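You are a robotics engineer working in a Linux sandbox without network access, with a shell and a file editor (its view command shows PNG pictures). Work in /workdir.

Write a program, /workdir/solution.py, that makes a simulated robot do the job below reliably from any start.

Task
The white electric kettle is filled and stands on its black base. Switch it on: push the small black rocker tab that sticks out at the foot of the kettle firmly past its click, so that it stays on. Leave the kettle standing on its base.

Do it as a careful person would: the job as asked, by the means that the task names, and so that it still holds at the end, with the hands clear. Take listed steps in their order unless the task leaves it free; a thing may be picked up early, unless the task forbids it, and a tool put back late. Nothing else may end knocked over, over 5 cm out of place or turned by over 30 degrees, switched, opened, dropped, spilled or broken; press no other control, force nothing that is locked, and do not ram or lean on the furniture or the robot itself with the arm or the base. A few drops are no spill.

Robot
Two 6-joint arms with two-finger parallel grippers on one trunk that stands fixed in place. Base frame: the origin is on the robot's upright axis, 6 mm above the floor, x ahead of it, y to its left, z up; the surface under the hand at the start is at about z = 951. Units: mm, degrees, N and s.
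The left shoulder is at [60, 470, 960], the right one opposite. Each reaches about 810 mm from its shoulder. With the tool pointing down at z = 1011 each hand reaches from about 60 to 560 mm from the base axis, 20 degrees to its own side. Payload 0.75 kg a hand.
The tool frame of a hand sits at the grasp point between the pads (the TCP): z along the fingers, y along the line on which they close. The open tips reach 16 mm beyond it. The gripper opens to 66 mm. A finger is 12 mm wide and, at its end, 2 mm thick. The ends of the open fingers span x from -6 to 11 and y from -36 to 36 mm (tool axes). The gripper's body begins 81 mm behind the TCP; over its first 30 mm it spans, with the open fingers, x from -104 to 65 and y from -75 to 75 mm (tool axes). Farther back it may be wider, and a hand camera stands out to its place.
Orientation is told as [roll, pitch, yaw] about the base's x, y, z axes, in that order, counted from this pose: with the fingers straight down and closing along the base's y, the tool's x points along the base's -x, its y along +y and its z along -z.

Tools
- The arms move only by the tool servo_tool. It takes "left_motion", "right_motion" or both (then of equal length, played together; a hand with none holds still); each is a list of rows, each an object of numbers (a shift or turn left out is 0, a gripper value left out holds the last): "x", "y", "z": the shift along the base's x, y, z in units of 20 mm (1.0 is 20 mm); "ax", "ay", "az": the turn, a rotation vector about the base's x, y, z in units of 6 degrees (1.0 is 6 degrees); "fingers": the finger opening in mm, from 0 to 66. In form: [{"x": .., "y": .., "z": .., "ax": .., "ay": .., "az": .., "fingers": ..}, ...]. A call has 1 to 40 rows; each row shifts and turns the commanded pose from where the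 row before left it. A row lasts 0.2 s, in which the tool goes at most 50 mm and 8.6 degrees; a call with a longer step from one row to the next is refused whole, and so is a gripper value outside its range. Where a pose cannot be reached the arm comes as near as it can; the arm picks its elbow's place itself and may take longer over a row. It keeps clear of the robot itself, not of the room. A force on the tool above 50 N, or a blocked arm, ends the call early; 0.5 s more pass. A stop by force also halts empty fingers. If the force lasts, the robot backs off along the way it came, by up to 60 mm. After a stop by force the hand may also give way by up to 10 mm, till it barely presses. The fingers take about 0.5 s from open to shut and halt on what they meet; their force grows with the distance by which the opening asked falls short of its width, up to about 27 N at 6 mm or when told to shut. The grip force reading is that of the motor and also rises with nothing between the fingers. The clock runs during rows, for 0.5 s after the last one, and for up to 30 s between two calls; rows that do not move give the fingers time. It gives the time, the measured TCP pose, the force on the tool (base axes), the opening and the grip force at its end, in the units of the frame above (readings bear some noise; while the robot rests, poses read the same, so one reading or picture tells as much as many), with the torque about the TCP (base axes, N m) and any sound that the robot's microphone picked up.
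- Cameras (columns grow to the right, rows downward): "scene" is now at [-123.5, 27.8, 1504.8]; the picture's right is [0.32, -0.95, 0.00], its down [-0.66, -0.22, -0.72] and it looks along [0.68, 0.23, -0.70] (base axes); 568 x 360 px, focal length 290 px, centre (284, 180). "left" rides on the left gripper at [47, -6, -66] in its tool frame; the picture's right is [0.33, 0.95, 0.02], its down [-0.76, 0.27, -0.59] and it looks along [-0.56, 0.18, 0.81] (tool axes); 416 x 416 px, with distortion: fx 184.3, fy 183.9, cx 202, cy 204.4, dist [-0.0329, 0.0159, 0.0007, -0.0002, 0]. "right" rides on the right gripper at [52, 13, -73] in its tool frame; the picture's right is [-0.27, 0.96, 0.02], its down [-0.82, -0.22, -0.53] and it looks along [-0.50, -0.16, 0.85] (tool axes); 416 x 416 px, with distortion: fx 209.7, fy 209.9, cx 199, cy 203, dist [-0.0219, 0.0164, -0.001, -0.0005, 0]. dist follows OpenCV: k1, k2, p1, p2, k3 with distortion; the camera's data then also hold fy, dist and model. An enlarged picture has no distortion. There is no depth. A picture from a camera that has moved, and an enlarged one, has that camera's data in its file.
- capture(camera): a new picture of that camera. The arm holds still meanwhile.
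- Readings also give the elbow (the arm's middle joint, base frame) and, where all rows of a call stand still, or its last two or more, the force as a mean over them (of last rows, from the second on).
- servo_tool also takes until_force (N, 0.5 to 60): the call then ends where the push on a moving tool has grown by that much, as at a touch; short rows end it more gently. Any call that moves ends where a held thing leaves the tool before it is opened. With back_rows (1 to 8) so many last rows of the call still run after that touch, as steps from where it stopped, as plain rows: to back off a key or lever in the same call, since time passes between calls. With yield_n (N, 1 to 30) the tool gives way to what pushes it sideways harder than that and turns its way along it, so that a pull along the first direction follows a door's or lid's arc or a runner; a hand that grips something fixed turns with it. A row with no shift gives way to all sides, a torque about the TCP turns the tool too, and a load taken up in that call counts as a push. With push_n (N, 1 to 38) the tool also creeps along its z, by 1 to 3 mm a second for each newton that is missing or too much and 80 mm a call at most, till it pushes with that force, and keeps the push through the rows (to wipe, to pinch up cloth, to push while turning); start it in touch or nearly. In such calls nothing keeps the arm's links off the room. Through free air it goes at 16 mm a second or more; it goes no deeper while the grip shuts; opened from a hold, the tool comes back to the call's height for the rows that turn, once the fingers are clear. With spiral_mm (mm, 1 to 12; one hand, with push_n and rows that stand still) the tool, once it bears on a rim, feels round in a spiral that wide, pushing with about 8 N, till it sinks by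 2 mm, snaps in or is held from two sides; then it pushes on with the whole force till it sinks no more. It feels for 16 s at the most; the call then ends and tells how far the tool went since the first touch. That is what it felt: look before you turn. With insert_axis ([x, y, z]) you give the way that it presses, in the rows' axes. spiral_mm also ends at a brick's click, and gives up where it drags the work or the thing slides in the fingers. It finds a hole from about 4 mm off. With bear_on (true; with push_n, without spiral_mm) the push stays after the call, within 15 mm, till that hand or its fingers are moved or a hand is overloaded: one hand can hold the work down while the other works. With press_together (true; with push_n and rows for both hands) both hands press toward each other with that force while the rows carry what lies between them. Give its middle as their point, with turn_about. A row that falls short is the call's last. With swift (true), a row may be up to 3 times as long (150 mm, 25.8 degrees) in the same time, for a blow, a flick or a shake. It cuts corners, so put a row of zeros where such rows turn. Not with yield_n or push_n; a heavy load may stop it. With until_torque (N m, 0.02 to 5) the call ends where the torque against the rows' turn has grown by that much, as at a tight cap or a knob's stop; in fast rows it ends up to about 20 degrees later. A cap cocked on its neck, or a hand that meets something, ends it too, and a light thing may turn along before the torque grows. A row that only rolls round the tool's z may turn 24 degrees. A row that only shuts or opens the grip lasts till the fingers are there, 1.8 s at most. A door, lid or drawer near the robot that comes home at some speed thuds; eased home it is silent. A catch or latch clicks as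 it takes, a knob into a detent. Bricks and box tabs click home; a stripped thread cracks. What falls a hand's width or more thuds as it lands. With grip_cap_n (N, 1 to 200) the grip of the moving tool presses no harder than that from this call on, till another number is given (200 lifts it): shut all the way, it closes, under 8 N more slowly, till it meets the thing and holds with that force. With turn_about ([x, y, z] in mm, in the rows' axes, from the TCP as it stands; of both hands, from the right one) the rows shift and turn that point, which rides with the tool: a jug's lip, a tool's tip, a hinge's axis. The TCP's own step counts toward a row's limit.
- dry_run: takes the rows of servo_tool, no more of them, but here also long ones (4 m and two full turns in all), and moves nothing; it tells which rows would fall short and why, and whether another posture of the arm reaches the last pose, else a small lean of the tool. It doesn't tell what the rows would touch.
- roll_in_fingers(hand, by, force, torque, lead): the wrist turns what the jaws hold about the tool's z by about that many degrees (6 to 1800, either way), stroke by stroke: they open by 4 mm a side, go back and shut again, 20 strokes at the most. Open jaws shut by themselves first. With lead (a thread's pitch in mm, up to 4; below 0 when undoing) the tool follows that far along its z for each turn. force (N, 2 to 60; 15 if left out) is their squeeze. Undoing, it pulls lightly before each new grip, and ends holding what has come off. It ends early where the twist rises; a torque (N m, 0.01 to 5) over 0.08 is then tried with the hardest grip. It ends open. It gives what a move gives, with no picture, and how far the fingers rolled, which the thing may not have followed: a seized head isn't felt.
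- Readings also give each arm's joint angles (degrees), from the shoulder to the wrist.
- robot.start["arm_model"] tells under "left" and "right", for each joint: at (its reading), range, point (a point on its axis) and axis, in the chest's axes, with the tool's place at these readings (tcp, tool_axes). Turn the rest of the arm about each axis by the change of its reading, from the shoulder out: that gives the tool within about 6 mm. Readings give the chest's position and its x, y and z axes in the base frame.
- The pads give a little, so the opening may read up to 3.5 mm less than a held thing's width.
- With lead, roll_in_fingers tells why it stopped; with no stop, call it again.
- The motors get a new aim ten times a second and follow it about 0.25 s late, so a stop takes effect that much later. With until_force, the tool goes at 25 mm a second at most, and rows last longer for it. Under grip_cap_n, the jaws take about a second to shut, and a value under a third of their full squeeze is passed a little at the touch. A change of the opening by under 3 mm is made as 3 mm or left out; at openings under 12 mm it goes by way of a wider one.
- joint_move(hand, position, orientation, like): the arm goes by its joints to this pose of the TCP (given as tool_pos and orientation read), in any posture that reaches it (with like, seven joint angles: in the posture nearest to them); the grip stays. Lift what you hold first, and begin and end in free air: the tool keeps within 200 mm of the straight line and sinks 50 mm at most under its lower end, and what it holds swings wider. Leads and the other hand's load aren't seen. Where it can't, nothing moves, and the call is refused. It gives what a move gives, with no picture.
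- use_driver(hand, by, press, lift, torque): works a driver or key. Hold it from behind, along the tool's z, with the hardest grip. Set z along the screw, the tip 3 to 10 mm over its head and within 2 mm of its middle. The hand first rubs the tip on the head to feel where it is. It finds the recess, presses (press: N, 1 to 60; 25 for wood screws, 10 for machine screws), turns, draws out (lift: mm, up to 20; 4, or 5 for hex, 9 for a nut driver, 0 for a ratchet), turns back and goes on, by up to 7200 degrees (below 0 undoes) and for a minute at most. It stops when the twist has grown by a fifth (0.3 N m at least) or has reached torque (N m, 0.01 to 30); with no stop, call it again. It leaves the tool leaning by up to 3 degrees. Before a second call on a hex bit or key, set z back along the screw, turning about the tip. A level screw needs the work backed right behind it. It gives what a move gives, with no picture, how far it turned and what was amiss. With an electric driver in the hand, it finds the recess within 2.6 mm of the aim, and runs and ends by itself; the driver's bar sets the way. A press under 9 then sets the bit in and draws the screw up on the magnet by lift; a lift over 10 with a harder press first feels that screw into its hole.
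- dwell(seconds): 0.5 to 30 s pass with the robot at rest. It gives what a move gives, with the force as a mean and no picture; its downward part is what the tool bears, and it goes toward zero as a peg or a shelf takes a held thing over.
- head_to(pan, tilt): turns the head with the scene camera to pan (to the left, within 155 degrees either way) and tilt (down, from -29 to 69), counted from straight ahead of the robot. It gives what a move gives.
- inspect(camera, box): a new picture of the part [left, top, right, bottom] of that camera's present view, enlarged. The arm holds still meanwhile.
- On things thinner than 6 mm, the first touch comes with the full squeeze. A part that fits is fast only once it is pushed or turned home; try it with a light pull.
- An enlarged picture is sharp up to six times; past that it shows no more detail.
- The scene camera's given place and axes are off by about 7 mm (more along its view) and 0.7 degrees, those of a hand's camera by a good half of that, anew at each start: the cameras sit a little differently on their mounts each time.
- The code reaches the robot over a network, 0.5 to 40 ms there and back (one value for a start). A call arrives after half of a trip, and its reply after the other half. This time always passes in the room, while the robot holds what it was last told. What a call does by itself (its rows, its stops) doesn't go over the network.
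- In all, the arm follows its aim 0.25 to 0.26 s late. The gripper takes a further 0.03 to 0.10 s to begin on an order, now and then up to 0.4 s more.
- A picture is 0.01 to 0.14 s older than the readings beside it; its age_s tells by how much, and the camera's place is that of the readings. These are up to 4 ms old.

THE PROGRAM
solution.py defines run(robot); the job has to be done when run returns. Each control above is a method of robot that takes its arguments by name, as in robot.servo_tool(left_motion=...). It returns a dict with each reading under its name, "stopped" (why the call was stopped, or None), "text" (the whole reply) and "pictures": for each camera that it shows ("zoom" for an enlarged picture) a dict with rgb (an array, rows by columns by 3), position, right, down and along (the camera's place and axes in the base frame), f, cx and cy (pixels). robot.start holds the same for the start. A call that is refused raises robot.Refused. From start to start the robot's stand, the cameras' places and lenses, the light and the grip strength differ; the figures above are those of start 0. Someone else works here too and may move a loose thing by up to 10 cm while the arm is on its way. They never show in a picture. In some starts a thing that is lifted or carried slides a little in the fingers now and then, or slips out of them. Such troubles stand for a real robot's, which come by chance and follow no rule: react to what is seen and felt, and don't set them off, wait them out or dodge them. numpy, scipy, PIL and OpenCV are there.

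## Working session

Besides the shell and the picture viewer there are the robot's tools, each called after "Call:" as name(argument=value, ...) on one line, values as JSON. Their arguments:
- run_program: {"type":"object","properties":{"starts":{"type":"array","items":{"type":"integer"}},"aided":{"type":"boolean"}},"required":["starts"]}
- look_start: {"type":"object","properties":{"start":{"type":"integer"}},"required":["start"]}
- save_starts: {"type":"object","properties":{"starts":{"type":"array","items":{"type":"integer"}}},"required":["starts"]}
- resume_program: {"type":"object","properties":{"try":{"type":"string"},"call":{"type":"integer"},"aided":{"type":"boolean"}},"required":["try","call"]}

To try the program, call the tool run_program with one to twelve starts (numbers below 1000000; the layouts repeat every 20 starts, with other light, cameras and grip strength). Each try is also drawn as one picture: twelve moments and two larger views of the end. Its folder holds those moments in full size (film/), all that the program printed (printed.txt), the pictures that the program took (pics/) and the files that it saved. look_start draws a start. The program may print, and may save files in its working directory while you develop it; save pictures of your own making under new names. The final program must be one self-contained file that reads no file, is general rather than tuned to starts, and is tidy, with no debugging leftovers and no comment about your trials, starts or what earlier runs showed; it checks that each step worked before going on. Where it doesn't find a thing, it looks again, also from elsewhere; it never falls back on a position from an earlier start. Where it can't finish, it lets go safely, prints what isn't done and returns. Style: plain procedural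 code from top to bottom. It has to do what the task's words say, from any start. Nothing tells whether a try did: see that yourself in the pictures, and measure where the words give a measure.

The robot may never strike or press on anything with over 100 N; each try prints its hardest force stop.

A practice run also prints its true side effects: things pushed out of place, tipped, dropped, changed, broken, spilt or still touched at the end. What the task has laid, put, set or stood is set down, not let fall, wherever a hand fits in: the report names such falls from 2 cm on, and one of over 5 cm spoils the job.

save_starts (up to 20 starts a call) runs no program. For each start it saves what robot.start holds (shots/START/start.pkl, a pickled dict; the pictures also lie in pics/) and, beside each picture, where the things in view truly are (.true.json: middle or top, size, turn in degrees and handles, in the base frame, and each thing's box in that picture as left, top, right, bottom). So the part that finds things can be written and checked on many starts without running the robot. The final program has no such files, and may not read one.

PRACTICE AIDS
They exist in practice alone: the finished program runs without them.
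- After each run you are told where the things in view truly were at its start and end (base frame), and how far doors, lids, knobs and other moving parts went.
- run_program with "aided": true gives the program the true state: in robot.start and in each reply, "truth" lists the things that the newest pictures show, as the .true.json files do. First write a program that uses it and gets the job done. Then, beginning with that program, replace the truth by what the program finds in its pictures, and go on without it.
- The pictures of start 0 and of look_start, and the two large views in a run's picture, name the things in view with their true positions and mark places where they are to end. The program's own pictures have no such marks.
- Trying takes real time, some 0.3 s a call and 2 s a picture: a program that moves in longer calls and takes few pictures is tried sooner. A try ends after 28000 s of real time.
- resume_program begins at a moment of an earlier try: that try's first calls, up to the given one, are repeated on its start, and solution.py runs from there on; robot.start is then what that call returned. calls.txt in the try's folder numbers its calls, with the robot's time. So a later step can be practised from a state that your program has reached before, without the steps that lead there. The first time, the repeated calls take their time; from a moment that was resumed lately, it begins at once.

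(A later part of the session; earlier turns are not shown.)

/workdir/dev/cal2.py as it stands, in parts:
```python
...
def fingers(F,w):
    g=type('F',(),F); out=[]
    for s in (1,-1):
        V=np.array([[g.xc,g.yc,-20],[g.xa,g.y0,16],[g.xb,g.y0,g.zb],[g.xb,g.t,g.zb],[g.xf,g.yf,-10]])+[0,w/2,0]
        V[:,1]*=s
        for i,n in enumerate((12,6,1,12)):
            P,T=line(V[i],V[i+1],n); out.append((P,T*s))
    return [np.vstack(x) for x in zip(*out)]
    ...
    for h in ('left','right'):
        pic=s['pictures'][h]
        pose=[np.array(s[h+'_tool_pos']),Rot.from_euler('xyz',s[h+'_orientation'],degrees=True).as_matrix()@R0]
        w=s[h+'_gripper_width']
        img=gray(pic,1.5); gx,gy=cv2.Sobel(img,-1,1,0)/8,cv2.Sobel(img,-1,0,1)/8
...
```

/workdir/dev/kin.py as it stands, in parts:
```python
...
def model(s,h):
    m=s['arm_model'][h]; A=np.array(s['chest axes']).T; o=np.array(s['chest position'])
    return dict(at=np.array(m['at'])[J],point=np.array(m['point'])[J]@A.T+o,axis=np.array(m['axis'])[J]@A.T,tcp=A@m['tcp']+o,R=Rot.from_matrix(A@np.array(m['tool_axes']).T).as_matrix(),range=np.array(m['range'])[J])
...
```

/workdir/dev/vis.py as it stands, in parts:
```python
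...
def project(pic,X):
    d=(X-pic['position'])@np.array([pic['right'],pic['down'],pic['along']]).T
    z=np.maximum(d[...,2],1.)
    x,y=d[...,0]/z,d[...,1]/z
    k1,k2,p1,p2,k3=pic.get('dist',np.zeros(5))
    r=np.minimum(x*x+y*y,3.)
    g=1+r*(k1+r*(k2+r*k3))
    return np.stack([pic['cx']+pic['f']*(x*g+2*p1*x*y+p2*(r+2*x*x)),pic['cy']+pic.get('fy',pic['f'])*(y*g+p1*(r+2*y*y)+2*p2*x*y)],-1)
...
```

View /workdir/runs/006_start13/film.png

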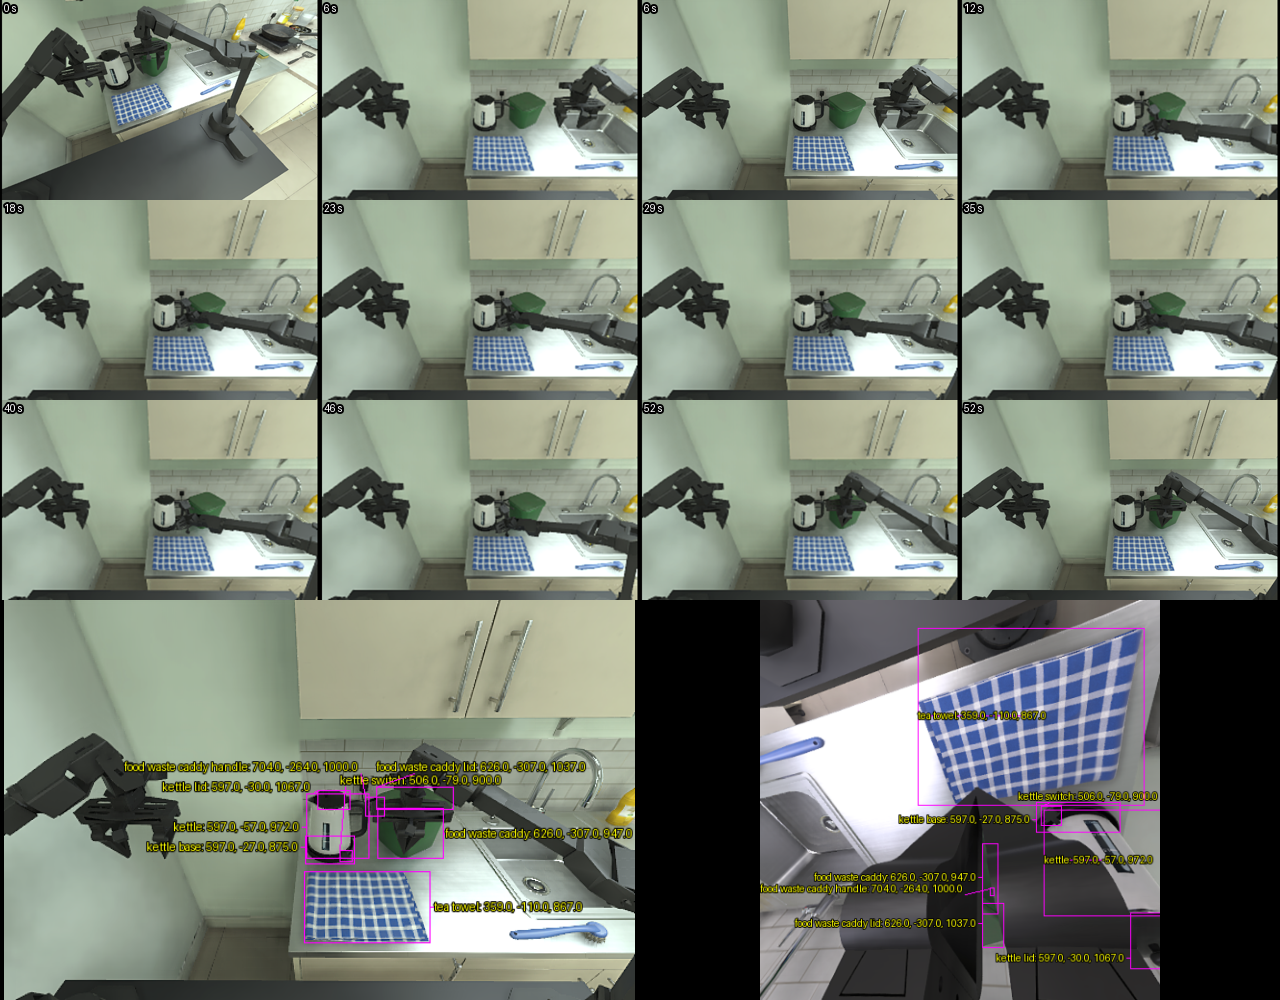

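```bash
cd /workdir; cat > solution.py <<'EOF'
"""Switch the electric kettle on by pressing down the tab at its foot.

An edge model of the kettle is fitted in the head camera's picture, and then in the
pictures of one hand as it comes closer. The shut fingertips are steered over the tab,
press it down past its click and withdraw. The lamp in the tab tells that it stayed on.

Lengths are in mm and angles in degrees. A pose is a pair (position, axes as columns).
"""
import cv2
import numpy as np
from numpy.lib.stride_tricks import sliding_window_view
from scipy.spatial.transform import Rotation

UP = np.array([0.0, 0.0, 1.0])
FINGERS_DOWN = np.diag([-1.0, 1.0, -1.0])
SIDES = {"left": 1, "right": -1}

# The kettle's frame: origin under the middle of the base, x out along the tab, z up.
# These are the measures of a kettle of size 1; its true size is found by the cameras.
BASE_RADIUS, BASE_HEIGHT = 90.0, 19.5
FOOT_RADIUS, FOOT_HEIGHT = 78.8, 31.0
LID_RADIUS, LID_HEIGHT = 58.9, 210.5
GAUGE_ANGLE = -42.0
GAUGE = np.array([[76.8, -12.3, 48.9], [76.8, 12.3, 48.9], [65, 12.3, 158.9], [65, -12.3, 158.9]])
HANDLE_ANGLE, HANDLE_RADIUS = 60.0, 11.0
HANDLE = np.array([[80, 0, 51.5], [128.1, 0, 64], [120, 0, 197.7], [68, 0, 192]])
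HANDLE_BENDS = (28.4, 36.0)
TAB_INNER, TAB_OUTER, TAB_HEIGHT, TAB_ROUNDING = 94.8, 125.6, 35.6, 3.2
TAB_HALF_WIDTH, STEM_HALF_WIDTH = 13.4, 5.1
PRESS_POINT = np.array([112.0, 0.0, TAB_HEIGHT + TAB_ROUNDING])
LAMP_POINT = np.array([110.0, 0.0, 30.0])

# The tool's frame: the lowest corner of the shut, leaning fingers, and one finger's
# shape with y counted from its pad.
FINGERTIP = np.array([8.7, 0.0, 16.0])
FINGER_EDGE = np.array([[-14, 3.5, -20], [-1.1, 0, 16], [8.7, 0, 16], [8.7, 2, 16],
                        [13.4, 14.8, -10]])
FINGER_SECTIONS = [(16, -1, 9, 2), (-12, -12, 14, 16), (-22, -15, 20, 34), (-55, -27, 25, 45)]
OPEN, SHUT = 66, 0

# Stations of the fingertip on its way in: (behind, above) the press point.
FAR, MIDDLE, NEAR = (200, 150), (85, 75), (25, 42)
HOVER = 20.0
AIM_TOLERANCE = 3.0
SHOULDER_SLACK = 30.0
MIN_MATCH = 0.6


# ---------------------------------------------------------------- geometry

def unit(vectors):
    return vectors / np.linalg.norm(vectors, axis=-1, keepdims=True)


def rotation(vector):
    return Rotation.from_rotvec(vector, degrees=True).as_matrix()


def rotation_vector(matrix):
    return Rotation.from_matrix(matrix).as_rotvec(degrees=True)


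def azimuth(vector):
    return np.degrees(np.arctan2(vector[1], vector[0]))


def level(vector):
    return vector * [1, 1, 0]


def project(picture, points):
    """Pixels at which the picture shows points of the base frame."""
    axes = np.array([picture["right"], picture["down"], picture["along"]])
    local = (points - picture["position"]) @ axes.T
    depth = np.maximum(local[..., 2], 1.0)
    x, y = local[..., 0] / depth, local[..., 1] / depth
    k1, k2, p1, p2, k3 = picture.get("dist", np.zeros(5))
    r2 = np.minimum(x * x + y * y, 3.0)
    gain = 1 + r2 * (k1 + r2 * (k2 + r2 * k3))
    u = x * gain + 2 * p1 * x * y + p2 * (r2 + 2 * x * x)
    v = y * gain + 2 * p2 * x * y + p1 * (r2 + 2 * y * y)
    return np.stack([picture["cx"] + picture["f"] * u,
                     picture["cy"] + picture.get("fy", picture["f"]) * v], axis=-1)


def ray(picture, pixel):
    x, y = (pixel - np.array([picture["cx"], picture["cy"]])) / picture["f"]
    return unit(picture["along"] + x * picture["right"] + y * picture["down"])


def eye_in(picture, pose):
    """The camera's place in the frame of a thing with this pose."""
    return (picture["position"] - pose[0]) @ pose[1]


# ---------------------------------------------------------------- edge models
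# An outline is an array of (point, tangent) pairs. Seen from the camera, the darker
# side of the edge lies to the left of the tangent.

def line(start, end, count):
    start, end = np.array(start, float), np.array(end, float)
    share = (np.arange(count)[:, None] + 0.7) / (count + 0.4)
    return np.stack([start + share * (end - start), np.tile(unit(end - start), (count, 1))], 1)


def arc(radius, height, first, last, count):
    angle = np.radians(np.linspace(first, last, count))
    outward = np.stack([np.cos(angle), np.sin(angle), np.zeros(count)], axis=1)
    tangents = np.sign(last - first) * np.cross(UP, outward)
    return np.stack([radius * outward + height * UP, tangents], axis=1)


def rod(axis, radius, eye):
    """One flank of a round rod along the given axis, as seen from the eye."""
    points, tangents = axis[:, 0], axis[:, 1]
    return np.stack([points + radius * unit(np.cross(tangents, eye - points)), tangents], axis=1)


def sight_at_height(outline, eye, height):
    """Where the lines of sight through an outline's points cross a level plane."""
    points = outline[:, 0]
    rise = np.maximum(eye[2] - points[:, 2], 1.0)
    return (points + (eye - points) * ((height - points[:, 2]) / rise)[:, None])[:, :2]


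def handle_outline(eye):
    way = unit(np.diff(HANDLE, axis=0))
    lower, upper = HANDLE_BENDS
    parts = [line(HANDLE[0], HANDLE[1] - lower * way[0], 3),
             line(HANDLE[1] + lower * way[1], HANDLE[2] - upper * way[1], 9),
             line(HANDLE[2] + upper * way[2], HANDLE[3], 4)]
    t = np.linspace(0.1, 0.9, 5)[:, None]
    for i, bend in enumerate(HANDLE_BENDS):
        points = HANDLE[i + 1] + bend * (way[i + 1] * t ** 2 - way[i] * (1 - t) ** 2)
        parts.append(np.stack([points, unit(way[i] * (1 - t) + way[i + 1] * t)], axis=1))
    axis = np.vstack(parts) @ rotation(HANDLE_ANGLE * UP).T
    return rod(np.vstack([axis, axis * [[1], [-1]]]), HANDLE_RADIUS, eye)


def body_outline(eye):
    """Base, black foot, lid, water gauge and handle, less what the tab hides."""
    facing, distance = azimuth(eye), max(np.hypot(*eye[:2]), TAB_OUTER)
    base, foot, lid = np.degrees(np.arccos(
        np.array([BASE_RADIUS, FOOT_RADIUS, LID_RADIUS]) / distance))
    left, right = arc(BASE_RADIUS, 2, facing - base, facing + base, 2)[:, 0]
    wall = (BASE_HEIGHT - 4) * UP
    gauge = GAUGE @ rotation(GAUGE_ANGLE * UP).T
    outline = np.vstack([
        arc(BASE_RADIUS, 0, facing - base + 6, facing + base - 6, 40),
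        line(right, right + wall, 5),
        line(left + wall, left, 5),
        arc(BASE_RADIUS, BASE_HEIGHT, facing + base + 3, facing + base + 23, 4),
        arc(BASE_RADIUS, BASE_HEIGHT, facing - base - 23, facing - base - 3, 4),
        arc(FOOT_RADIUS, FOOT_HEIGHT, facing + foot - 9, facing - foot + 9, 44),
        arc(LID_RADIUS, LID_HEIGHT, max(facing - lid + 12, -70), facing + lid - 12, 22),
        *[line(gauge[i - 1], gauge[i], count) for i, count in enumerate((16, 5, 16, 5))],
        handle_outline(eye)])
    x, y = sight_at_height(outline, eye, TAB_HEIGHT).T
    half_width = np.where(x > TAB_INNER - 12, TAB_HALF_WIDTH, STEM_HALF_WIDTH) + 3
    hidden = ((outline[:, 0, 2] < TAB_HEIGHT) & (np.abs(y) < half_width)
              & (x > FOOT_RADIUS - 9) & (x < TAB_OUTER + 10))
    return outline[~hidden]


def tab_outline(eye):
    """The tab and its stem, which look lighter than the foot and the base behind them."""
    root, stem = FOOT_RADIUS + 1, STEM_HALF_WIDTH - TAB_ROUNDING
    inner, outer = TAB_INNER + TAB_ROUNDING, TAB_OUTER - TAB_ROUNDING
    side, neck = TAB_HALF_WIDTH - TAB_ROUNDING, STEM_HALF_WIDTH + 1.5
    edges = [((root + 8, stem), (root, stem), 3), ((root, -stem), (root + 8, -stem), 3),
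             ((inner, -neck), (inner, -side), 2), ((inner, -side), (outer, -side), 6),
             ((outer, -side), (outer, side), 6), ((outer, side), (inner, side), 6),
             ((inner, side), (inner, neck), 2)]
    axis = np.vstack([line((*a, TAB_HEIGHT), (*b, TAB_HEIGHT), count) for a, b, count in edges])
    joint = np.array([FOOT_RADIUS - 0.7, STEM_HALF_WIDTH - 1, TAB_HEIGHT + TAB_ROUNDING])
    outline = np.vstack([rod(axis, TAB_ROUNDING, eye), line(joint, joint * [1, -1, 1], 4)])
    at_foot, at_rim, at_ground = (np.hypot(*sight_at_height(outline, eye, height).T)
                                  for height in (FOOT_HEIGHT, BASE_HEIGHT, 0))
    outline[(at_foot > FOOT_RADIUS) & (np.minimum(at_rim, at_ground) < BASE_RADIUS), 1] *= -1
    return outline


def kettle_outline(eye):
    return np.vstack([body_outline(eye), tab_outline(eye)])


def fingers_outline(_eye):
    """The ends of the two open fingers."""
    corners = FINGER_EDGE + [0, OPEN / 2, 0]
    finger = np.vstack([line(corners[i + 1], corners[i], count)
                        for i, count in enumerate((12, 6, 1, 12))])
    return np.vstack([finger, finger * [[1, -1, 1], [-1, 1, -1]]])


# ---------------------------------------------------------------- fitting to pictures

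def brightness(picture, blur):
    return cv2.GaussianBlur(np.sqrt(picture["rgb"].astype(np.float32).mean(axis=2)), (0, 0), blur)


def visible_edges(picture, model, pose):
    """The model's points that are in sight, their pixels and their dark-to-light normals."""
    outline = model(eye_in(picture, pose))
    placed = outline @ pose[1].T
    pixels = project(picture, pose[0] + placed[:, 0])
    normals = unit(project(picture, pose[0] + placed.sum(axis=1)) - pixels)[:, ::-1] * [-1, 1]
    limit = np.array(picture["rgb"].shape[1::-1]) - 4
    seen = ((pixels > 3) & (pixels < limit)).all(axis=1)
    if "covered" in picture:
        columns, rows = np.clip(pixels, 0, limit).astype(int).T
        seen &= picture["covered"][rows, columns] == 0
    return outline[seen, 0], pixels[seen], normals[seen]


def nearest_edges(image, pixels, normals, reach):
    """How far along each normal the picture has an edge, and how strong (0: none)."""
    steps = np.arange(-reach - 1, reach + 1.1, 0.5)
    grid = (pixels[:, None] + steps[:, None] * normals[:, None]).astype(np.float32)
    profile = cv2.remap(image, grid, None, cv2.INTER_LINEAR, borderMode=cv2.BORDER_REPLICATE)
    slope = profile[:, 2:] - profile[:, :-2]
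    before, here, after, steps = slope[:, :-2], slope[:, 1:-1], slope[:, 2:], steps[2:-2]
    peaks = np.where((here > before) & (here >= after) & (here > 0.12), here, 0)
    best = np.arange(len(pixels)), np.argmax(peaks * np.exp(-1.5 * (steps / reach) ** 2), axis=1)
    fine = 0.25 * (before - after)[best] / np.minimum((before - 2 * here + after)[best], -1e-6)
    return np.where(peaks[best] > 0, steps[best[1]] + fine, 0), peaks[best]


def search(picture, model, guesses, radius, blur):
    """Slide each guessed pose over the picture; give the shifted poses, the best first."""
    image = brightness(picture, blur)
    slopes = np.array(np.gradient(image)[::-1])
    slopes /= np.hypot(*slopes) + 0.4 / blur
    padded = np.pad(slopes, ((0, 0), (radius, radius), (radius, radius)))
    windows = sliding_window_view(padded, (2 * radius + 1,) * 2, axis=(1, 2))
    found = []
    for pose in guesses:
        _, pixels, normals = visible_edges(picture, model, pose)
        if len(pixels) < 40:
            continue
        columns, rows = np.round(pixels).astype(int).T
        scores = np.einsum("cn,cnyx->yx", normals.T.astype(np.float32), windows[:, rows, columns])
        shift = np.array(np.unravel_index(scores.argmax(), scores.shape))[::-1] - radius
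        middle = pixels.mean(axis=0)
        turn = rotation(np.degrees(np.cross(ray(picture, middle), ray(picture, middle + shift))))
        position = picture["position"] + turn @ (pose[0] - picture["position"])
        found.append((scores.max() / np.sqrt(len(pixels)), (position, turn @ pose[1])))
    return [pose for _, pose in sorted(found, key=lambda item: -item[0])]


def refine(picture, model, pose, expected_axes, leeway, reach):
    """Pull a pose onto the picture's edges, with axes within about leeway of those expected."""
    image = brightness(picture, 0.7)
    for span in np.round(np.geomspace(reach, 2, 12)):
        points, pixels, normals = visible_edges(picture, model, pose)
        if len(points) < 20:
            break
        offsets, strengths = nearest_edges(image, pixels, normals, span)
        weights = np.minimum(strengths, 1) / (1 + (3 * offsets / span) ** 2)
        arms = points @ pose[1].T
        nudges = [*np.eye(3), *[np.radians(np.cross(axis, arms)) for axis in np.eye(3)]]
        moved = np.array([project(picture, pose[0] + arms + 0.1 * nudge) for nudge in nudges])
        jacobian = ((moved - pixels) * normals).sum(axis=2) / 0.1
        stiffness = np.repeat([1e-3, leeway ** -2], 3)
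        pull = np.r_[0, 0, 0, rotation_vector(expected_axes @ pose[1].T)]
        step = np.linalg.solve((jacobian * weights) @ jacobian.T + np.diag(stiffness),
                               (jacobian * weights) @ offsets + stiffness * pull)
        pose = pose[0] + step[:3], rotation(step[3:]) @ pose[1]
    return pose


def match(picture, model, pose):
    """The share of the model's visible points that lie on an edge of the picture."""
    _, pixels, normals = visible_edges(picture, model, pose)
    if len(pixels) < 15:
        return 0.0
    offsets, strengths = nearest_edges(brightness(picture, 0.7), pixels, normals, 3)
    return float(np.mean((strengths > 0) & (np.abs(offsets) < 1.3)))


def best_fit(picture, model, poses, expected_axes, leeway, reach):
    """The pose that matches best once refined, or None where none matches well."""
    poses = [refine(picture, model, pose, expected_axes, leeway, reach) for pose in poses]
    matches = [match(picture, model, pose) for pose in poses]
    return poses[np.argmax(matches)] if max(matches, default=0) >= MIN_MATCH else None


def lamp_is_lit(picture, pose):
    """Whether the tab shows a bright spot with a blue glow round it."""
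    lamp = pose[0] + pose[1] @ LAMP_POINT
    radius = 9 * picture["f"] / np.linalg.norm(lamp - picture["position"])
    column, row = project(picture, lamp)
    rows, columns = np.indices(picture["rgb"].shape[:2])
    red, _, blue = picture["rgb"][np.hypot(columns - column, rows - row) < radius].astype(float).T
    glow = (blue > 1.3 * red + 15).sum()
    return bool(len(blue) and blue.max() > 150 and glow > 0.08 * len(blue))


# ---------------------------------------------------------------- the head camera

def upright(axes):
    return rotation(azimuth(axes[:, 0]) * UP)


def turned_guesses(picture, position, step):
    """Upright poses at one position, in all turns that leave the tab in sight."""
    facing = azimuth(picture["position"] - position)
    return [(position, rotation((facing + turn) * UP)) for turn in range(-80, 81, step)]


def likely_places(picture):
    """Up to three places within the arms' reach that look most like the kettle."""
    height, width = picture["rgb"].shape[:2]
    guesses = []
    for row in range(24, height, 48):
        for column in range(24, width, 48):
            for distance in np.geomspace(720, 1250, 7):
                x, y, z = place = picture["position"] + distance * ray(picture, (column, row))
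                if 350 < x < 950 and abs(y) < 450 and 720 < z < 1150:
                    guesses += turned_guesses(picture, place, 20)
    places = []
    for place, _ in search(picture, kettle_outline, guesses, 26, 1.0):
        pixel = project(picture, place)
        if all(np.linalg.norm(pixel - project(picture, other)) > 25 for other in places):
            places.append(place)
        if len(places) == 3:
            break
    return places


def inspect_place(robot, picture, place):
    """Fit the kettle in an enlarged picture of a place; None if it isn't there."""
    middle = place + UP * LID_HEIGHT / 2
    pixel = project(picture, middle)
    half = 175 * picture["f"] / ((middle - picture["position"]) @ picture["along"])
    box = np.clip([pixel - half, pixel + half], 0, picture["rgb"].shape[1::-1])
    zoom = robot.inspect(camera="scene", box=box.astype(int).ravel().tolist())["pictures"]["zoom"]
    guesses = []
    for factor in np.linspace(0.88, 1.12, 7):
        guesses += turned_guesses(zoom, zoom["position"] + factor * (place - zoom["position"]), 8)
    poses = search(zoom, kettle_outline, guesses, 30, 2.5)[:3]
    pose = best_fit(zoom, kettle_outline, poses, upright(poses[0][1]), 2.0, 8) if poses else None
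    if pose is None:
        return None
    return {"head": zoom["position"], "head_eye": eye_in(zoom, pose), "axes": upright(pose[1]),
            "lit": lamp_is_lit(zoom, pose)}


def find_kettle(robot):
    """Look round with the head till the kettle is found; None if it is nowhere."""
    for pan, tilt in ((0, 34), (18, 38), (-18, 38), (0, 24), (40, 34), (-40, 34)):
        robot.head_to(pan=pan, tilt=tilt)
        robot.dwell(seconds=0.5)
        picture = robot.capture(camera="scene")["pictures"]["scene"]
        for place in likely_places(picture):
            kettle = inspect_place(robot, picture, place)
            if kettle:
                return kettle
    return None


def place_for_size(kettle, size):
    """Where on the head's line of sight a kettle of this size would stand."""
    return kettle["head"] - size * kettle["axes"] @ kettle["head_eye"]


def press_point(kettle):
    return kettle["place"] + kettle["size"] * kettle["axes"] @ PRESS_POINT


# ---------------------------------------------------------------- moving an arm

def read_pose(reply, hand):
    turn = Rotation.from_euler("xyz", reply[hand + "_orientation"], degrees=True).as_matrix()
    return np.array(reply[hand + "_tool_pos"], float), turn @ FINGERS_DOWN


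def describe_arm(start, hand):
    """What is kept about an arm: its measures, its pose as read and as commanded (aim),
    how far it trails the aim, and the errors of its camera's place and orientation."""
    model = start["arm_model"][hand]
    chain = np.array([model["point"][1], model["point"][3], model["point"][5], model["tcp"]])
    return {"hand": hand, "shoulder": chain[0] + start["chest position"],
            "links": np.linalg.norm(np.diff(chain, axis=0), axis=1),
            "pose": read_pose(start, hand), "aim": read_pose(start, hand), "trail": np.zeros(3),
            "opening": start[hand + "_gripper_width"], "mount": np.zeros(3), "skew": np.eye(3)}


def play(robot, arm, rows):
    reply = robot.servo_tool(**{arm["hand"] + "_motion": rows})
    arm["pose"] = read_pose(reply, arm["hand"])
    arm["opening"] = reply[arm["hand"] + "_gripper_width"]
    return reply


def set_fingers(robot, arm, opening):
    for _ in range(2):
        if abs(arm["opening"] - opening) > 2:
            play(robot, arm, [{"fingers": opening}] * 3)
    return abs(arm["opening"] - opening) <= 2


def move(robot, arm, position, axes, step):
    """Take the commanded pose straight to the given one, by at most step a row."""
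    shift, turn = position - arm["aim"][0], rotation_vector(axes @ arm["aim"][1].T)
    count = min(40, int(max(np.linalg.norm(shift) / step, np.linalg.norm(turn) / 5)) + 1)
    row = dict(zip(("x", "y", "z", "ax", "ay", "az"), (np.r_[shift / 20, turn / 6] / count).tolist()))
    reply = play(robot, arm, ([row] * count + [{}])[:40])
    arm["aim"] = arm["pose"] if reply["stopped"] else (position, axes)
    return reply


def advance(robot, arm, tip, axes, step):
    """Reach forward with the fingertip to a point; say whether the arm got there.
    While the joints keep their direction, the tool trails its aim by a steady amount."""
    position = tip - axes @ FINGERTIP
    reply = move(robot, arm, position + arm["trail"], axes, step)
    arm["trail"] = arm["aim"][0] - arm["pose"][0]
    return not reply["stopped"] and np.linalg.norm(arm["pose"][0] - position) < 1.5 * SHOULDER_SLACK


def shoulder_axis(arm, pose):
    wrist = pose[0] - arm["links"][2] * pose[1][:, 2]
    return unit(np.cross(UP, wrist - arm["shoulder"]))


def lower(robot, arm, distance, step):
    """Lower the tool (below 0: raise it) by the shoulder alone, so that the slack of the
    other joints doesn't send it sideways."""
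    position, axes = arm["aim"]
    lever = position - arm["shoulder"]
    turn = rotation(np.degrees(distance / np.hypot(*lever[:2])) * shoulder_axis(arm, arm["aim"]))
    return move(robot, arm, arm["shoulder"] + turn @ lever, turn @ axes, step)


def draw_back(robot, arm, distance):
    """Lift the hand clear of the tab, then draw it back the way it points."""
    lower(robot, arm, -(SHOULDER_SLACK + 25), 10)
    position, axes = arm["aim"]
    move(robot, arm, position + distance * (0.5 * UP - unit(level(axes[:, 2]))), axes, 20)


def park(robot, arm):
    """Put the hand up at its own side, out of the head's view."""
    position = np.array([260.0, 330.0 * SIDES[arm["hand"]], 1190.0])
    return not move(robot, arm, position, FINGERS_DOWN, 30)["stopped"]


def choose_lean(arm, kettle):
    """The tool's axes for the press, and how awkward they are (over 100: hardly in reach).
    The hand leans so that its body clears both the kettle and the counter."""
    upper, fore, hand = arm["links"]
    tip = press_point(kettle) + HOVER * UP
    options = []
    for lean in range(44, 57, 2):
        for swing in range(-50, 21, 5):
            heading = azimuth(-kettle["axes"][:, 0]) + swing
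            axes = arm["skew"] @ rotation(heading * UP) @ rotation([0, -lean, 0]) @ FINGERS_DOWN
            wrist = tip - axes @ FINGERTIP - hand * axes[:, 2] - arm["shoulder"]
            reach = np.linalg.norm(wrist)
            dip = np.arccos(min(1, (reach ** 2 + fore ** 2 - upper ** 2) / (2 * reach * fore)))
            forearm = rotation(np.degrees(dip) * unit(np.cross(UP, wrist))) @ unit(wrist)
            wrist_bend = np.degrees(np.arccos(min(1, forearm @ axes[:, 2])))
            cost = (((lean - 48) / 2) ** 2 + (swing / 7) ** 2 + max(0, 12 - wrist_bend) ** 2 / 2
                    + max(0, reach + 35 - upper - fore) ** 2 / 8)
            options.append((cost, axes))
    return min(options, key=lambda option: option[0])


def station(kettle, axes, behind, above):
    return press_point(kettle) - behind * unit(level(axes[:, 2])) + above * UP


# ---------------------------------------------------------------- the hand's camera

def calibrate_camera(robot, arm):
    """Correct the camera's place on the hand by where it sees the open fingertips."""
    picture = robot.capture(camera=arm["hand"])["pictures"][arm["hand"]]
    position, axes = arm["pose"]
    guesses = [(position + depth * picture["along"], axes) for depth in range(-18, 19, 2)]
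    poses = search(picture, fingers_outline, guesses, 32, 1.5)[:4]
    pose = best_fit(picture, fingers_outline, poses, axes, 0.2, 5)
    if pose is None:
        return False
    arm["mount"] = (position + axes @ FINGERTIP - pose[0] - pose[1] @ FINGERTIP) @ axes
    return True


def hand_picture(robot, arm):
    """A picture with the camera's place corrected and a mask of what the fingers cover."""
    picture = dict(robot.capture(camera=arm["hand"])["pictures"][arm["hand"]])
    position, axes = arm["pose"]
    picture["position"] = picture["position"] + axes @ arm["mount"]
    covered = np.zeros(picture["rgb"].shape[:2], np.uint8)
    for side in (1, -1):
        for pair in zip(FINGER_SECTIONS, FINGER_SECTIONS[1:]):
            corners = [(x, side * (y + arm["opening"] / 2), z)
                       for z, back, front, width in pair for x in (back, front) for y in (0, width)]
            pixels = np.clip(project(picture, position + corners @ axes.T), -5000, 5000)
            cv2.fillConvexPoly(covered, cv2.convexHull(pixels.astype(np.int32)), 1)
    picture["covered"] = cv2.dilate(covered, np.ones((9, 9), np.uint8))
    return picture


def expected_pose(picture, arm, kettle, place, size):
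    """The pose of the model in which this hand's camera should see such a kettle."""
    offset = arm["skew"] @ (place - picture["position"]) / size
    return picture["position"] + offset, arm["skew"] @ kettle["axes"]


def true_camera(picture, arm):
    """The camera's place, with the error of the wrist's reading undone about the fingertip."""
    return fingertip(arm) + (picture["position"] - fingertip(arm)) @ arm["skew"]


def fingertip(arm):
    return arm["pose"][0] + arm["pose"][1] @ FINGERTIP


def measure_kettle(robot, arm, kettle):
    """Get the kettle's size and place from the head's view and a first one of the hand."""
    picture = hand_picture(robot, arm)
    guesses = []
    for size in np.arange(0.82, 1.19, 0.02):
        position, axes = expected_pose(picture, arm, kettle, place_for_size(kettle, size), size)
        sight = unit(position - picture["position"])
        guesses += [(position, rotation(roll * sight) @ axes) for roll in (-7, -3.5, 0, 3.5, 7)]
    poses = search(picture, kettle_outline, guesses, 55, 1.5)[:4]
    pose = best_fit(picture, kettle_outline, poses, kettle["axes"], 4.0, 5)
    if pose is None:
        return False
    arm["skew"] = pose[1] @ kettle["axes"].T
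    baseline = kettle["head"] - true_camera(picture, arm)
    seen = kettle["axes"] @ (kettle["head_eye"] - eye_in(picture, pose))
    size = baseline @ seen / (seen @ seen)
    if np.linalg.norm(baseline - size * seen) > 35 or not 0.8 < size < 1.2:
        return False
    kettle["size"] = size
    kettle["place"] = true_camera(picture, arm) - size * kettle["axes"] @ eye_in(picture, pose)
    return True


def track_kettle(robot, arm, kettle):
    """Bring the kettle's place up to date; False where it or its tab isn't seen there."""
    for _ in range(2):
        picture = hand_picture(robot, arm)
        position, axes = expected_pose(picture, arm, kettle, kettle["place"], kettle["size"])
        guesses = [(position + share * (position - picture["position"]), axes)
                   for share in np.linspace(-0.08, 0.08, 5)]
        poses = search(picture, kettle_outline, guesses, 25, 1.5)[:2] + [(position, axes)]
        pose = best_fit(picture, kettle_outline, poses, axes, 0.7, 5)
        if pose is not None and match(picture, tab_outline, pose) > 0.35:
            arm["skew"] = pose[1] @ kettle["axes"].T
            sight = kettle["size"] * kettle["axes"] @ eye_in(picture, pose)
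            kettle["place"] = true_camera(picture, arm) - sight
            return True
    return False


# ---------------------------------------------------------------- the job

def hover_point(arm, kettle, height):
    """The point at this height from which the shoulder lowers the fingertip onto the tab."""
    target = press_point(kettle)
    way = np.cross(shoulder_axis(arm, arm["pose"]), target + height / 2 * UP - arm["shoulder"])
    return target + height * way / way[2]


def line_up(robot, arm, kettle, axes):
    """From the near station, bring the shut fingertips right over the tab."""
    if not advance(robot, arm, hover_point(arm, kettle, HOVER), axes, 6):
        return False
    for correction in range(6):
        if not track_kettle(robot, arm, kettle):
            return False
        height = (fingertip(arm) - press_point(kettle))[2]
        miss = hover_point(arm, kettle, height) - fingertip(arm)
        outward = np.cross(shoulder_axis(arm, arm["pose"]), UP)
        beyond = max(0, -miss @ outward)
        shift = miss + beyond * outward
        if beyond > AIM_TOLERANCE + 1:
            # Drawing in a little would let the hand sink through the shoulder's slack.
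            draw_back(robot, arm, 2 * NEAR[0])
            arrived = (advance(robot, arm, station(kettle, axes, *NEAR), axes, 8)
                       and advance(robot, arm, hover_point(arm, kettle, HOVER), axes, 6))
        elif np.linalg.norm(shift) > AIM_TOLERANCE + correction / 2:
            arrived = advance(robot, arm, arm["pose"][0] + axes @ FINGERTIP + shift, axes, 3)
        else:
            return True
        if not arrived:
            return False
    return False


def press_tab(robot, arm, kettle, force_limit):
    """Push the tab down in small steps till it clicks, and a little farther."""
    top = press_point(kettle)[2]
    reply = lower(robot, arm, max(fingertip(arm)[2] - top - 6, 0), 4)
    free_force = reply[arm["hand"] + "_contact_force"][2]
    clicked, pushed = "click" in reply["text"], 0.0
    while not clicked and pushed < 20 + 2 * force_limit:
        force = reply[arm["hand"] + "_contact_force"][2] - free_force
        if reply["stopped"] or force > force_limit or fingertip(arm)[2] < top - 16:
            break
        reply = lower(robot, arm, 2.5, 2)
        clicked, pushed = "click" in reply["text"], pushed + 2.5
    if clicked:
        lower(robot, arm, 4, 2)
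    lower(robot, arm, -pushed, 8)
    return clicked


def try_with(robot, arm, kettle, force_limit):
    """One go at the tab, which ends with the hand in free air. Gives what went amiss, or None."""
    if not set_fingers(robot, arm, OPEN):
        return "the fingers did not open"
    calibrated = calibrate_camera(robot, arm)
    _, axes = choose_lean(arm, kettle)
    if not advance(robot, arm, station(kettle, axes, *FAR), axes, 30):
        return "the arm was held up on its way"
    if not (calibrated or calibrate_camera(robot, arm)):
        return "the hand's camera did not see the fingertips"
    if not measure_kettle(robot, arm, kettle):
        return "the kettle is not where the head saw it"
    awkwardness, axes = choose_lean(arm, kettle)
    if awkwardness > 130:
        return "the tab is out of this arm's reach"

    amiss = None
    for behind, above in (MIDDLE, NEAR):
        if not advance(robot, arm, station(kettle, axes, behind, above), axes, 12):
            amiss = "the arm was held up on its way"
        elif not track_kettle(robot, arm, kettle):
            amiss = "the hand's camera lost sight of the tab"
        if amiss:
            break
    else:
        if not set_fingers(robot, arm, SHUT):
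            amiss = "the fingers did not shut"
        elif not line_up(robot, arm, kettle, axes):
            amiss = "the fingertips could not be brought over the tab"
        elif not press_tab(robot, arm, kettle, force_limit):
            amiss = "no click was heard"
    draw_back(robot, arm, 140)
    return amiss


def run(robot):
    arms = [describe_arm(robot.start, hand) for hand in SIDES]
    for arm in arms:
        if abs(arm["pose"][0][1]) < 300:
            park(robot, arm)

    size = 1.0
    kettle = find_kettle(robot)
    for force_limit in (12, 15, 18, 24, 32):
        if kettle is None or kettle["lit"]:
            break
        kettle.update(size=size, place=place_for_size(kettle, size))
        arm = min(arms, key=lambda candidate: choose_lean(candidate, kettle)[0])
        amiss = try_with(robot, arm, kettle, force_limit)
        if amiss:
            print(f"With the {arm['hand']} hand, {amiss}; looking again.")
        park(robot, arm)
        size = kettle["size"]
        kettle = find_kettle(robot)

    if kettle is None:
        print("Not done: the kettle is not seen standing on its base.")
    elif kettle["lit"]:
        print("The kettle is on: its lamp is lit and it stands on its base.")
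    else:
        print("Not done: the kettle's lamp is not lit.")
EOF
cat > dev/off1.py <<'EOF'
import sys,os,pickle,json,time
sys.path.insert(0,'/workdir')
from solution import *
import solution as S
np.set_printoptions(precision=1,suppress=True,linewidth=200)
class Fake:
    def __init__(s,pics): s.pics=pics
    def capture(s,camera): return {'pictures':s.pics}
for i in sorted(map(int,os.listdir('/workdir/shots'))):
    s=pickle.load(open(f'/workdir/shots/{i}/start.pkl','rb'))
    sw=json.load(open(f'/workdir/shots/{i}/pics/000_scene.true.json'))['things'][0]
    c=np.array(sw['centre']); a=sw['axis']; out=unit(np.array([a[1],-a[0],0])); sc=c[2]/955
    K=c-sc*(111*out+36*UP); pic=s['pictures']['scene']
    t=time.time(); pl=likely_places(pic); t=time.time()-t
    o=[]
    for h in SIDES:
        arm=describe_arm(s,h); ok=calibrate_camera(Fake(s['pictures']),arm)
        p,R=arm['pose']
        o.append(f"{ok} {arm['mount']} {match(s['pictures'][h],fingers_outline,(p-R@arm['mount'],R)):.2f}")
    print(i,'%.1fs'%t,[round(np.linalg.norm(project(pic,p)-project(pic,K))) for p in pl],round(np.linalg.norm(pl[0]-pic['position'])*sc/np.linalg.norm(K-pic['position']),2),*o)
EOF
python3 dev/off1.py
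```

```text
0 1.3s [6, 91, 52] 1.02 True [ 3.9 -4.2  0.9] 1.00 True [-1.6  4.1  6.1] 1.00
1 0.7s [2, 56, 44] 1.0 True [ 0.8 -1.   0.7] 0.98 True [ 7.2 -1.5 -6.5] 1.00
2 0.9s [2, 50, 61] 1.03 True [-1.2  0.5 -3.9] 1.00 True [-1.8  0.6  2.3] 0.97
3 0.8s [3, 81, 56] 1.01 True [1.1 2.2 0.2] 1.00 True [ 0.1 -1.4  3.1] 0.90
4 0.7s [7, 50, 138] 0.96 True [ 0.5 -4.   0.7] 0.97 True [ 3.7  0.  -0.4] 0.94
5 0.9s [2, 61, 58] 1.08 True [ 0.4  0.3 -0.9] 0.97 True [-2.3  3.   1.9] 0.97
6 0.9s [5, 55, 78] 1.11 True [ 0.8  1.8 -0.2] 1.00 True [ 5.8  1.1 -3.2] 1.00
7 0.8s [5, 64, 78] 0.96 True [-2.4 -3.1  7.7] 1.00 True [ 2.   3.8 -2.7] 1.00
8 1.0s [2, 49, 29] 1.01 True [ 1.5 -0.5 -2.4] 1.00 True [ 5.  -0.6 -0.3] 0.97
9 1.0s [4, 56, 40] 0.92 True [ 1.5  1.7 -5.6] 0.94 True [ 4.4 -0.9 -1.4] 0.98
10 0.8s [5, 48, 53] 0.97 True [ 3.9  3.8 -1.5] 1.00 True [-3.8 -3.1  7.8] 0.97
11 1.0s [6, 77, 64] 1.04 True [-1.9 -0.1  4. ] 1.00 True [ 6.8  3.6 -4.8] 0.95
12 0.8s [2, 58, 52] 1.05 True [-5.8  1.2  7.1] 1.00 True [ 0.8 -0.2 -2.9] 0.97
13 1.0s [4, 73, 88] 0.93 True [ 4.1 -2.4 -1.7] 0.95 True [0.3 0.7 2.1] 0.95
14 1.3s [1, 33, 60] 1.04 True [-1.6 -7.2 -8.2] 0.97 True [-5.7 -0.9 -1.7] 0.95
15 0.7s [2, 47, 80] 1.01 True [ 4.2 -7.3  1. ] 0.95 True [2.5 2.2 0.5] 0.98
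16 0.8s [2, 61, 54] 0.98 True [ 2.6  4.1 -1.7] 1.00 True [ 1.4 -1.3  5.3] 0.98
17 1.1s [2, 75, 95] 0.96 True [ 5.   4.6 -2.2] 0.92 True [ 1.7 -1.6  1.1] 1.00
18 1.0s [4, 103, 57] 1.03 True [-2.5  1.3 -1.1] 1.00 True [-1.3 -0.6  4.1] 0.77
19 1.2s [3, 89, 55] 0.98 True [ 1.3 -2.2 -0.8] 1.00 True [ 3.5  4.8 -6.2] 1.00
20 0.8s [3, 62, 77] 1.02 True [-6.7  7.   8.6] 1.00 True [-6.8 -1.2 -0.9] 0.98
21 0.7s [2, 70, 53] 1.0 True [-4.3  0.7  2.9] 1.00 True [ 4.5 -4.2  2.9] 0.92
22 0.9s [4, 78, 51] 1.03 True [-2.1 -1.2  8. ] 0.97 True [-2.2  4.5 -4.4] 0.95
23 1.0s [3, 57, 84] 1.0 True [3.6 3.2 0.5] 0.97 True [ 1.9  0.3 -5.6] 0.97
24 0.8s [3, 61, 64] 0.96 True [ 0.   4.2 -2.2] 0.97 True [-1.2 -0.9  7.7] 0.98
25 1.2s [5, 30, 75] 0.98 True [ 3.   3.3 -0.8] 0.98 True [-0.4 -2.3  1.3] 0.94
26 1.2s [2, 60, 92] 1.01 True [ 0.1 -1.9 -0.4] 0.97 True [ 4.   1.7 -4. ] 1.00
27 0.8s [5, 42, 87] 1.04 True [3.1 2.5 0.2] 0.82 True [-2.2  4.3 -0.4] 1.00
28 1.3s [5, 57, 65] 1.01 True [-1.6  3.8 -1.4] 1.00 True [-5.8  0.7  3.6] 0.94
29 1.3s [3, 115, 73] 1.11 True [ 0.4 -3.  -0.9] 0.97 True [ 6.  2. -1.] 0.94
30 1.2s [3, 65, 70] 0.97 True [ 0.3 -0.3 -3.8] 1.00 True [-0.1  2.   4.1] 0.97
31 1.2s [6, 71, 71] 1.03 True [ 2.9 -0.7  2. ] 1.00 True [-0.1  2.1  0.8] 0.98
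32 1.0s [2, 29, 65] 0.96 True [-2.6  2.2  3.7] 0.98 True [-0.9 -1.9  4. ] 0.97
33 1.2s [4, 66, 55] 1.02 True [-4.7  3.9 -0.3] 0.95 True [ 0.9  2.1 -0.9] 0.94
34 0.8s [2, 49, 50] 1.04 True [-4.4 -1.8  5.8] 0.97 True [-2.   1.2  2.5] 1.00
35 1.0s [3, 69, 95] 1.02 True [-2.7  0.3 11. ] 0.92 True [ 3.3 -3.9 -0.6] 1.00
36 0.8s [2, 59, 46] 0.97 True [ 1.1 -4.1 -5.3] 1.00 True [-3.   0.   0.9] 0.92
37 0.8s [1, 60, 58] 1.05 True [-8.2 -1.6  7.5] 1.00 True [6.6 5.8 1.6] 1.00
38 1.1s [5, 73, 64] 1.04 True [-4.9 -7.2 -1.6] 0.98 True [-5.2  1.1  0.5] 0.98
39 0.7s [1, 68, 29] 1.08 True [-1.7  1.2  4.2] 1.00 True [-1.9 -2.9  0.6] 0.94
40 1.0s [2, 70, 59] 1.01 True [-2.9  2.3  7.7] 1.00 True [-1.6 -0.5 -0. ] 1.00
44 1.1s [3, 60, 55] 0.96 True [-3.8 -0.8  0.2] 0.94 True [-2.8  1.9  7.5] 0.94
47 1.0s [3, 66, 90] 1.05 True [-3.  -3.4  0.2] 1.00 True [-1.3  3.2 -2.9] 0.95
55 1.1s [2, 95, 102] 1.01 True [ 4.5 -1.5 -1.5] 1.00 True [ 2.5 -3.1  0.6] 1.00
57 1.1s [2, 86, 45] 0.96 True [-1.3 -0.1  0.4] 1.00 True [-2.4  1.2  2.6] 1.00
60 0.7s [4, 57, 71] 0.93 True [-6.2  2.1 10.6] 0.97 True [-3.9 -0.7  3.8] 1.00
67 1.1s [5, 49, 82] 0.96 True [-0.9 -3.  -4.5] 0.94 True [-3.8  1.6  2.2] 0.97
75 1.0s [3, 55, 87] 1.01 True [ 3.4  3.5 -3.1] 0.98 True [ 3.  -0.3 -3.4] 1.00
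77 1.2s [2, 64, 87] 1.05 True [ 1.8 -5.3 -2.3] 0.97 True [-0.9  5.6  0. ] 1.00
80 1.2s [3, 68, 70] 1.01 True [ 7.4 -1.5 -2.8] 0.98 True [-8.6  6.   5.5] 1.00
87 0.7s [3, 74, 48] 0.88 True [-1.7 -3.5 -0.7] 1.00 True [ 0.9  5.2 -4.6] 1.00
95 0.7s [4, 51, 77] 1.01 True [ 0.7 -2.7 -0.2] 1.00 True [1.3 1.  3.7] 0.98
97 1.0s [4, 70, 79] 1.05 True [-1.8  0.6  1.2] 1.00 True [2.8 2.2 0.5] 1.00
100 1.3s [4, 88, 53] 1.02 True [ 1.5 -3.2 -3. ] 1.00 True [4.7 4.9 0.9] 0.97
107 1.1s [2, 59, 72] 1.06 True [-5.   6.3  1.1] 1.00 True [-2.   2.8 -3.4] 1.00
115 1.1s [1, 78, 58] 1.01 True [ 2.1 -0.1  3.2] 0.97 True [-1.4  0.9  0.9] 0.92
117 0.9s [3, 53, 79] 0.95 True [ 1.2 -1.8  1.2] 0.95 True [ 3.4 -0.5 -3.3] 1.00
137 1.2s [2, 65, 93] 0.96 True [ 1.4 -1.  -0.6] 1.00 True [0.8 3.4 2.9] 0.97
157 1.0s [4, 62, 80] 1.04 True [ 0.8  4.7 -2.8] 1.00 True [-9.4 -0.1  8.7] 0.95
177 0.9s [6, 76, 55] 0.96 True [ 6.  -1.6 -5.6] 1.00 True [-2.5  2.8  7.3] 0.98
```

```bash
cd /workdir; sed -i 's/np.linspace(0.88, 1.12, 7)/np.geomspace(0.83, 1.2, 11)/' solution.py; cp solution.py dev/main.py; cat > dev/shim.py <<'EOF'


# ---- practice logging
import pickle as _pk
np.set_printoptions(precision=1, suppress=True, linewidth=200)
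_L=[]; _P=[]; _K={}
def _log(*a): _L.append(' '.join(str(x) for x in a))
_bf=best_fit
def best_fit(picture, model, poses, *a):
    p=_bf(picture, model, poses, *a)
    q=p if p is not None else (refine(picture,model,poses[0],*a) if poses else None)
    if q is not None:
        _P.append((picture,model.__name__,q))
        _log('   fit',len(_P)-1,model.__name__,p is not None,'match %.2f'%match(picture,model,q),*(['tab %.2f'%match(picture,tab_outline,q),'lit',lamp_is_lit(picture,q)] if model is kettle_outline else []))
    return p
def _rel(arm):
    k=_K.get('k')
    return (fingertip(arm)-press_point(k))@k['axes'] if k and 'place' in k else ''
_pl=play
def play(robot, arm, rows):
    r=_pl(robot, arm, rows); h=arm['hand']
    ex=[l for l in r['text'].split('\n') if not l.startswith(('left','right','chest','head','t:'))]
    tr=[x['now'] for x in r.get('truth',[]) if x['name']=='kettle switch']
    _log('mv',h[0],r['t'],'rel',_rel(arm),'F',r[h+'_contact_force'],'q',np.array(r[h+'_joint angles'])[[0,1,3,4,5]],r['stopped'] or '',*ex,*tr)
    return r
def _wrap(f):
    def g(robot,arm,kettle,*a):
        _K['k']=kettle; old=press_point(kettle)
        r=f(robot,arm,kettle,*a)
        _log(' ',f.__name__,r,'size %.3f'%kettle['size'],'pp',press_point(kettle),'d',press_point(kettle)-old,'rel',_rel(arm),'skew',rotation_vector(arm['skew']))
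        return r
    return g
measure_kettle=_wrap(measure_kettle); track_kettle=_wrap(track_kettle); press_tab=_wrap(press_tab)
_run=run
def run(robot):
    try: _run(robot)
    finally:
        open('log.txt','w').write('\n'.join(_L)+'\n'); _pk.dump(_P,open('fits.pkl','wb'))
EOF
cat dev/main.py dev/shim.py > solution.py
```

```text
(no output)
```

Call:
run_program(starts=[0,4,17])

```text
start 0: the program ran to its end; ended at 38 s after 29 calls; force stops 0; side effects: none; picture: runs/007_start0/film.png
truly, at the start (base frame, mm): kettle switch middle [568.0, 34.0, 991.0], turned to 0.0 degrees (shut 0.0, open 14.0); dish brush middle [345.0, -560.0, 973.0], turned -77.0 degrees
truly, at the end (base frame, mm): kettle switch middle [569.0, 34.0, 981.0], turned to 14.0 degrees (shut 0.0, open 14.0); dish brush middle [345.0, -560.0, 973.0], turned -77.0 degrees; tea towel middle [407.0, -11.0, 953.0], its own corners [[299.0, -194.0, 952.0], [304.0, -192.0, 953.0], [302.0, -185.0, 955.0], [302.0, -180.0, 957.0]], 26% lying open; food waste caddy lid middle [700.0, -218.0, 1155.0], turned to -0.0 degrees (shut 0.0, open 108.0)
truly, parts that move: kettle switch turns from 0 (shut) to 14 (open) degrees: 0 at the start, 0 to 14 on the way, 14 at the end; food waste caddy lid turns from 0 (shut) to 108 (open) degrees: -0 at the start, -0 to -0 on the way, -0 at the end; kettle lid turns from 0 (shut) to 82 (open) degrees: -0 at the start, -0 to -0 on the way, -0 at the end; food waste caddy handle turns from -94 (shut) to 94 (open) degrees: -94 at the start, -94 to -94 on the way, -94 at the end; wall cupboard light button slides from 0 (shut) to 2 (open) mm: -0 at the start, -0 to -0 on the way, -0 at the end
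The kettle is on: its lamp is lit and it stands on its base.

start 4: the program ran to its end; ended at 36 s after 29 calls; force stops 0; side effects: none; picture: runs/007_start4/film.png
truly, at the start (base frame, mm): kettle switch middle [533.0, -132.0, 880.0], turned to 0.0 degrees (shut 0.0, open 14.0); tea towel middle [388.0, -149.0, 847.0], its own corners [[270.0, -293.0, 846.0], [275.0, -292.0, 847.0], [274.0, -286.0, 849.0], [275.0, -282.0, 851.0]], 26% lying open; food waste caddy lid middle [654.0, -392.0, 1020.0], turned to -0.0 degrees (shut 0.0, open 108.0); kettle lid middle [626.0, -92.0, 1043.0], turned to -0.0 degrees (shut 0.0, open 82.0); food waste caddy middle [655.0, -392.0, 929.0], turned -80.0 degrees; kettle middle [623.0, -117.0, 950.0], turned -95.0 degrees; dish brush middle [276.0, -603.0, 863.0], turned -95.0 degrees; food waste caddy handle middle [734.0, -378.0, 982.0], turned to -94.0 degrees (shut -94.0, open 94.0); kettle base middle [626.0, -88.0, 856.0], turned -95.0 degrees
truly, at the end (base frame, mm): kettle switch middle [534.0, -131.0, 871.0], turned to 14.0 degrees (shut 0.0, open 14.0); tea towel middle [388.0, -149.0, 847.0], its own corners [[270.0, -293.0, 846.0], [275.0, -292.0, 847.0], [274.0, -286.0, 849.0], [275.0, -282.0, 851.0]], 26% lying open; food waste caddy lid middle [654.0, -392.0, 1020.0], turned to -0.0 degrees (shut 0.0, open 108.0); dish brush middle [276.0, -603.0, 863.0], turned -95.0 degrees
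truly, parts that move: kettle switch turns from 0 (shut) to 14 (open) degrees: 0 at the start, 0 to 14 on the way, 14 at the end; food waste caddy lid turns from 0 (shut) to 108 (open) degrees: -0 at the start, -0 to -0 on the way, -0 at the end; kettle lid turns from 0 (shut) to 82 (open) degrees: -0 at the start, -0 to -0 on the way, -0 at the end; food waste caddy handle turns from -94 (shut) to 94 (open) degrees: -94 at the start, -94 to -94 on the way, -94 at the end; wall cupboard light button slides from 0 (shut) to 2 (open) mm: -0 at the start, -0 to -0 on the way, -0 at the end
The kettle is on: its lamp is lit and it stands on its base.

start 17: the program ran to its end; ended at 242 s after 191 calls; force stops 0; side effects: none; picture: runs/007_start17/film.png
truly, at the start (base frame, mm): kettle switch middle [578.0, 46.0, 1019.0], turned to 0.0 degrees (shut 0.0, open 14.0); dish brush middle [308.0, -533.0, 1001.0], turned -84.0 degrees
truly, at the end (base frame, mm): kettle switch middle [579.0, 47.0, 1009.0], turned to 14.0 degrees (shut 0.0, open 14.0); dish brush middle [308.0, -533.0, 1001.0], turned -84.0 degrees; tea towel middle [412.0, 14.0, 981.0], its own corners [[287.0, -163.0, 979.0], [292.0, -162.0, 981.0], [291.0, -154.0, 982.0], [291.0, -149.0, 985.0]], 26% lying open
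truly, parts that move: kettle switch turns from 0 (shut) to 14 (open) degrees: 0 at the start, 0 to 14 on the way, 14 at the end; kettle lid turns from 0 (shut) to 82 (open) degrees: -0 at the start, -0 to -0 on the way, -0 at the end; food waste caddy lid turns from 0 (shut) to 108 (open) degrees: -0 at the start, -0 to -0 on the way, -0 at the end; food waste caddy handle turns from -94 (shut) to 94 (open) degrees: -94 at the start, -94 to -94 on the way, -94 at the end; wall cupboard light button slides from 0 (shut) to 2 (open) mm: -0 at the start, -0 to -0 on the way, -0 at the end
With the right hand, no click was heard; looking again.
With the left hand, no click was heard; looking again.
With the left hand, no click was heard; looking again.
With the left hand, no click was heard; looking again.
The kettle is on: its lamp is lit and it stands on its base.
```

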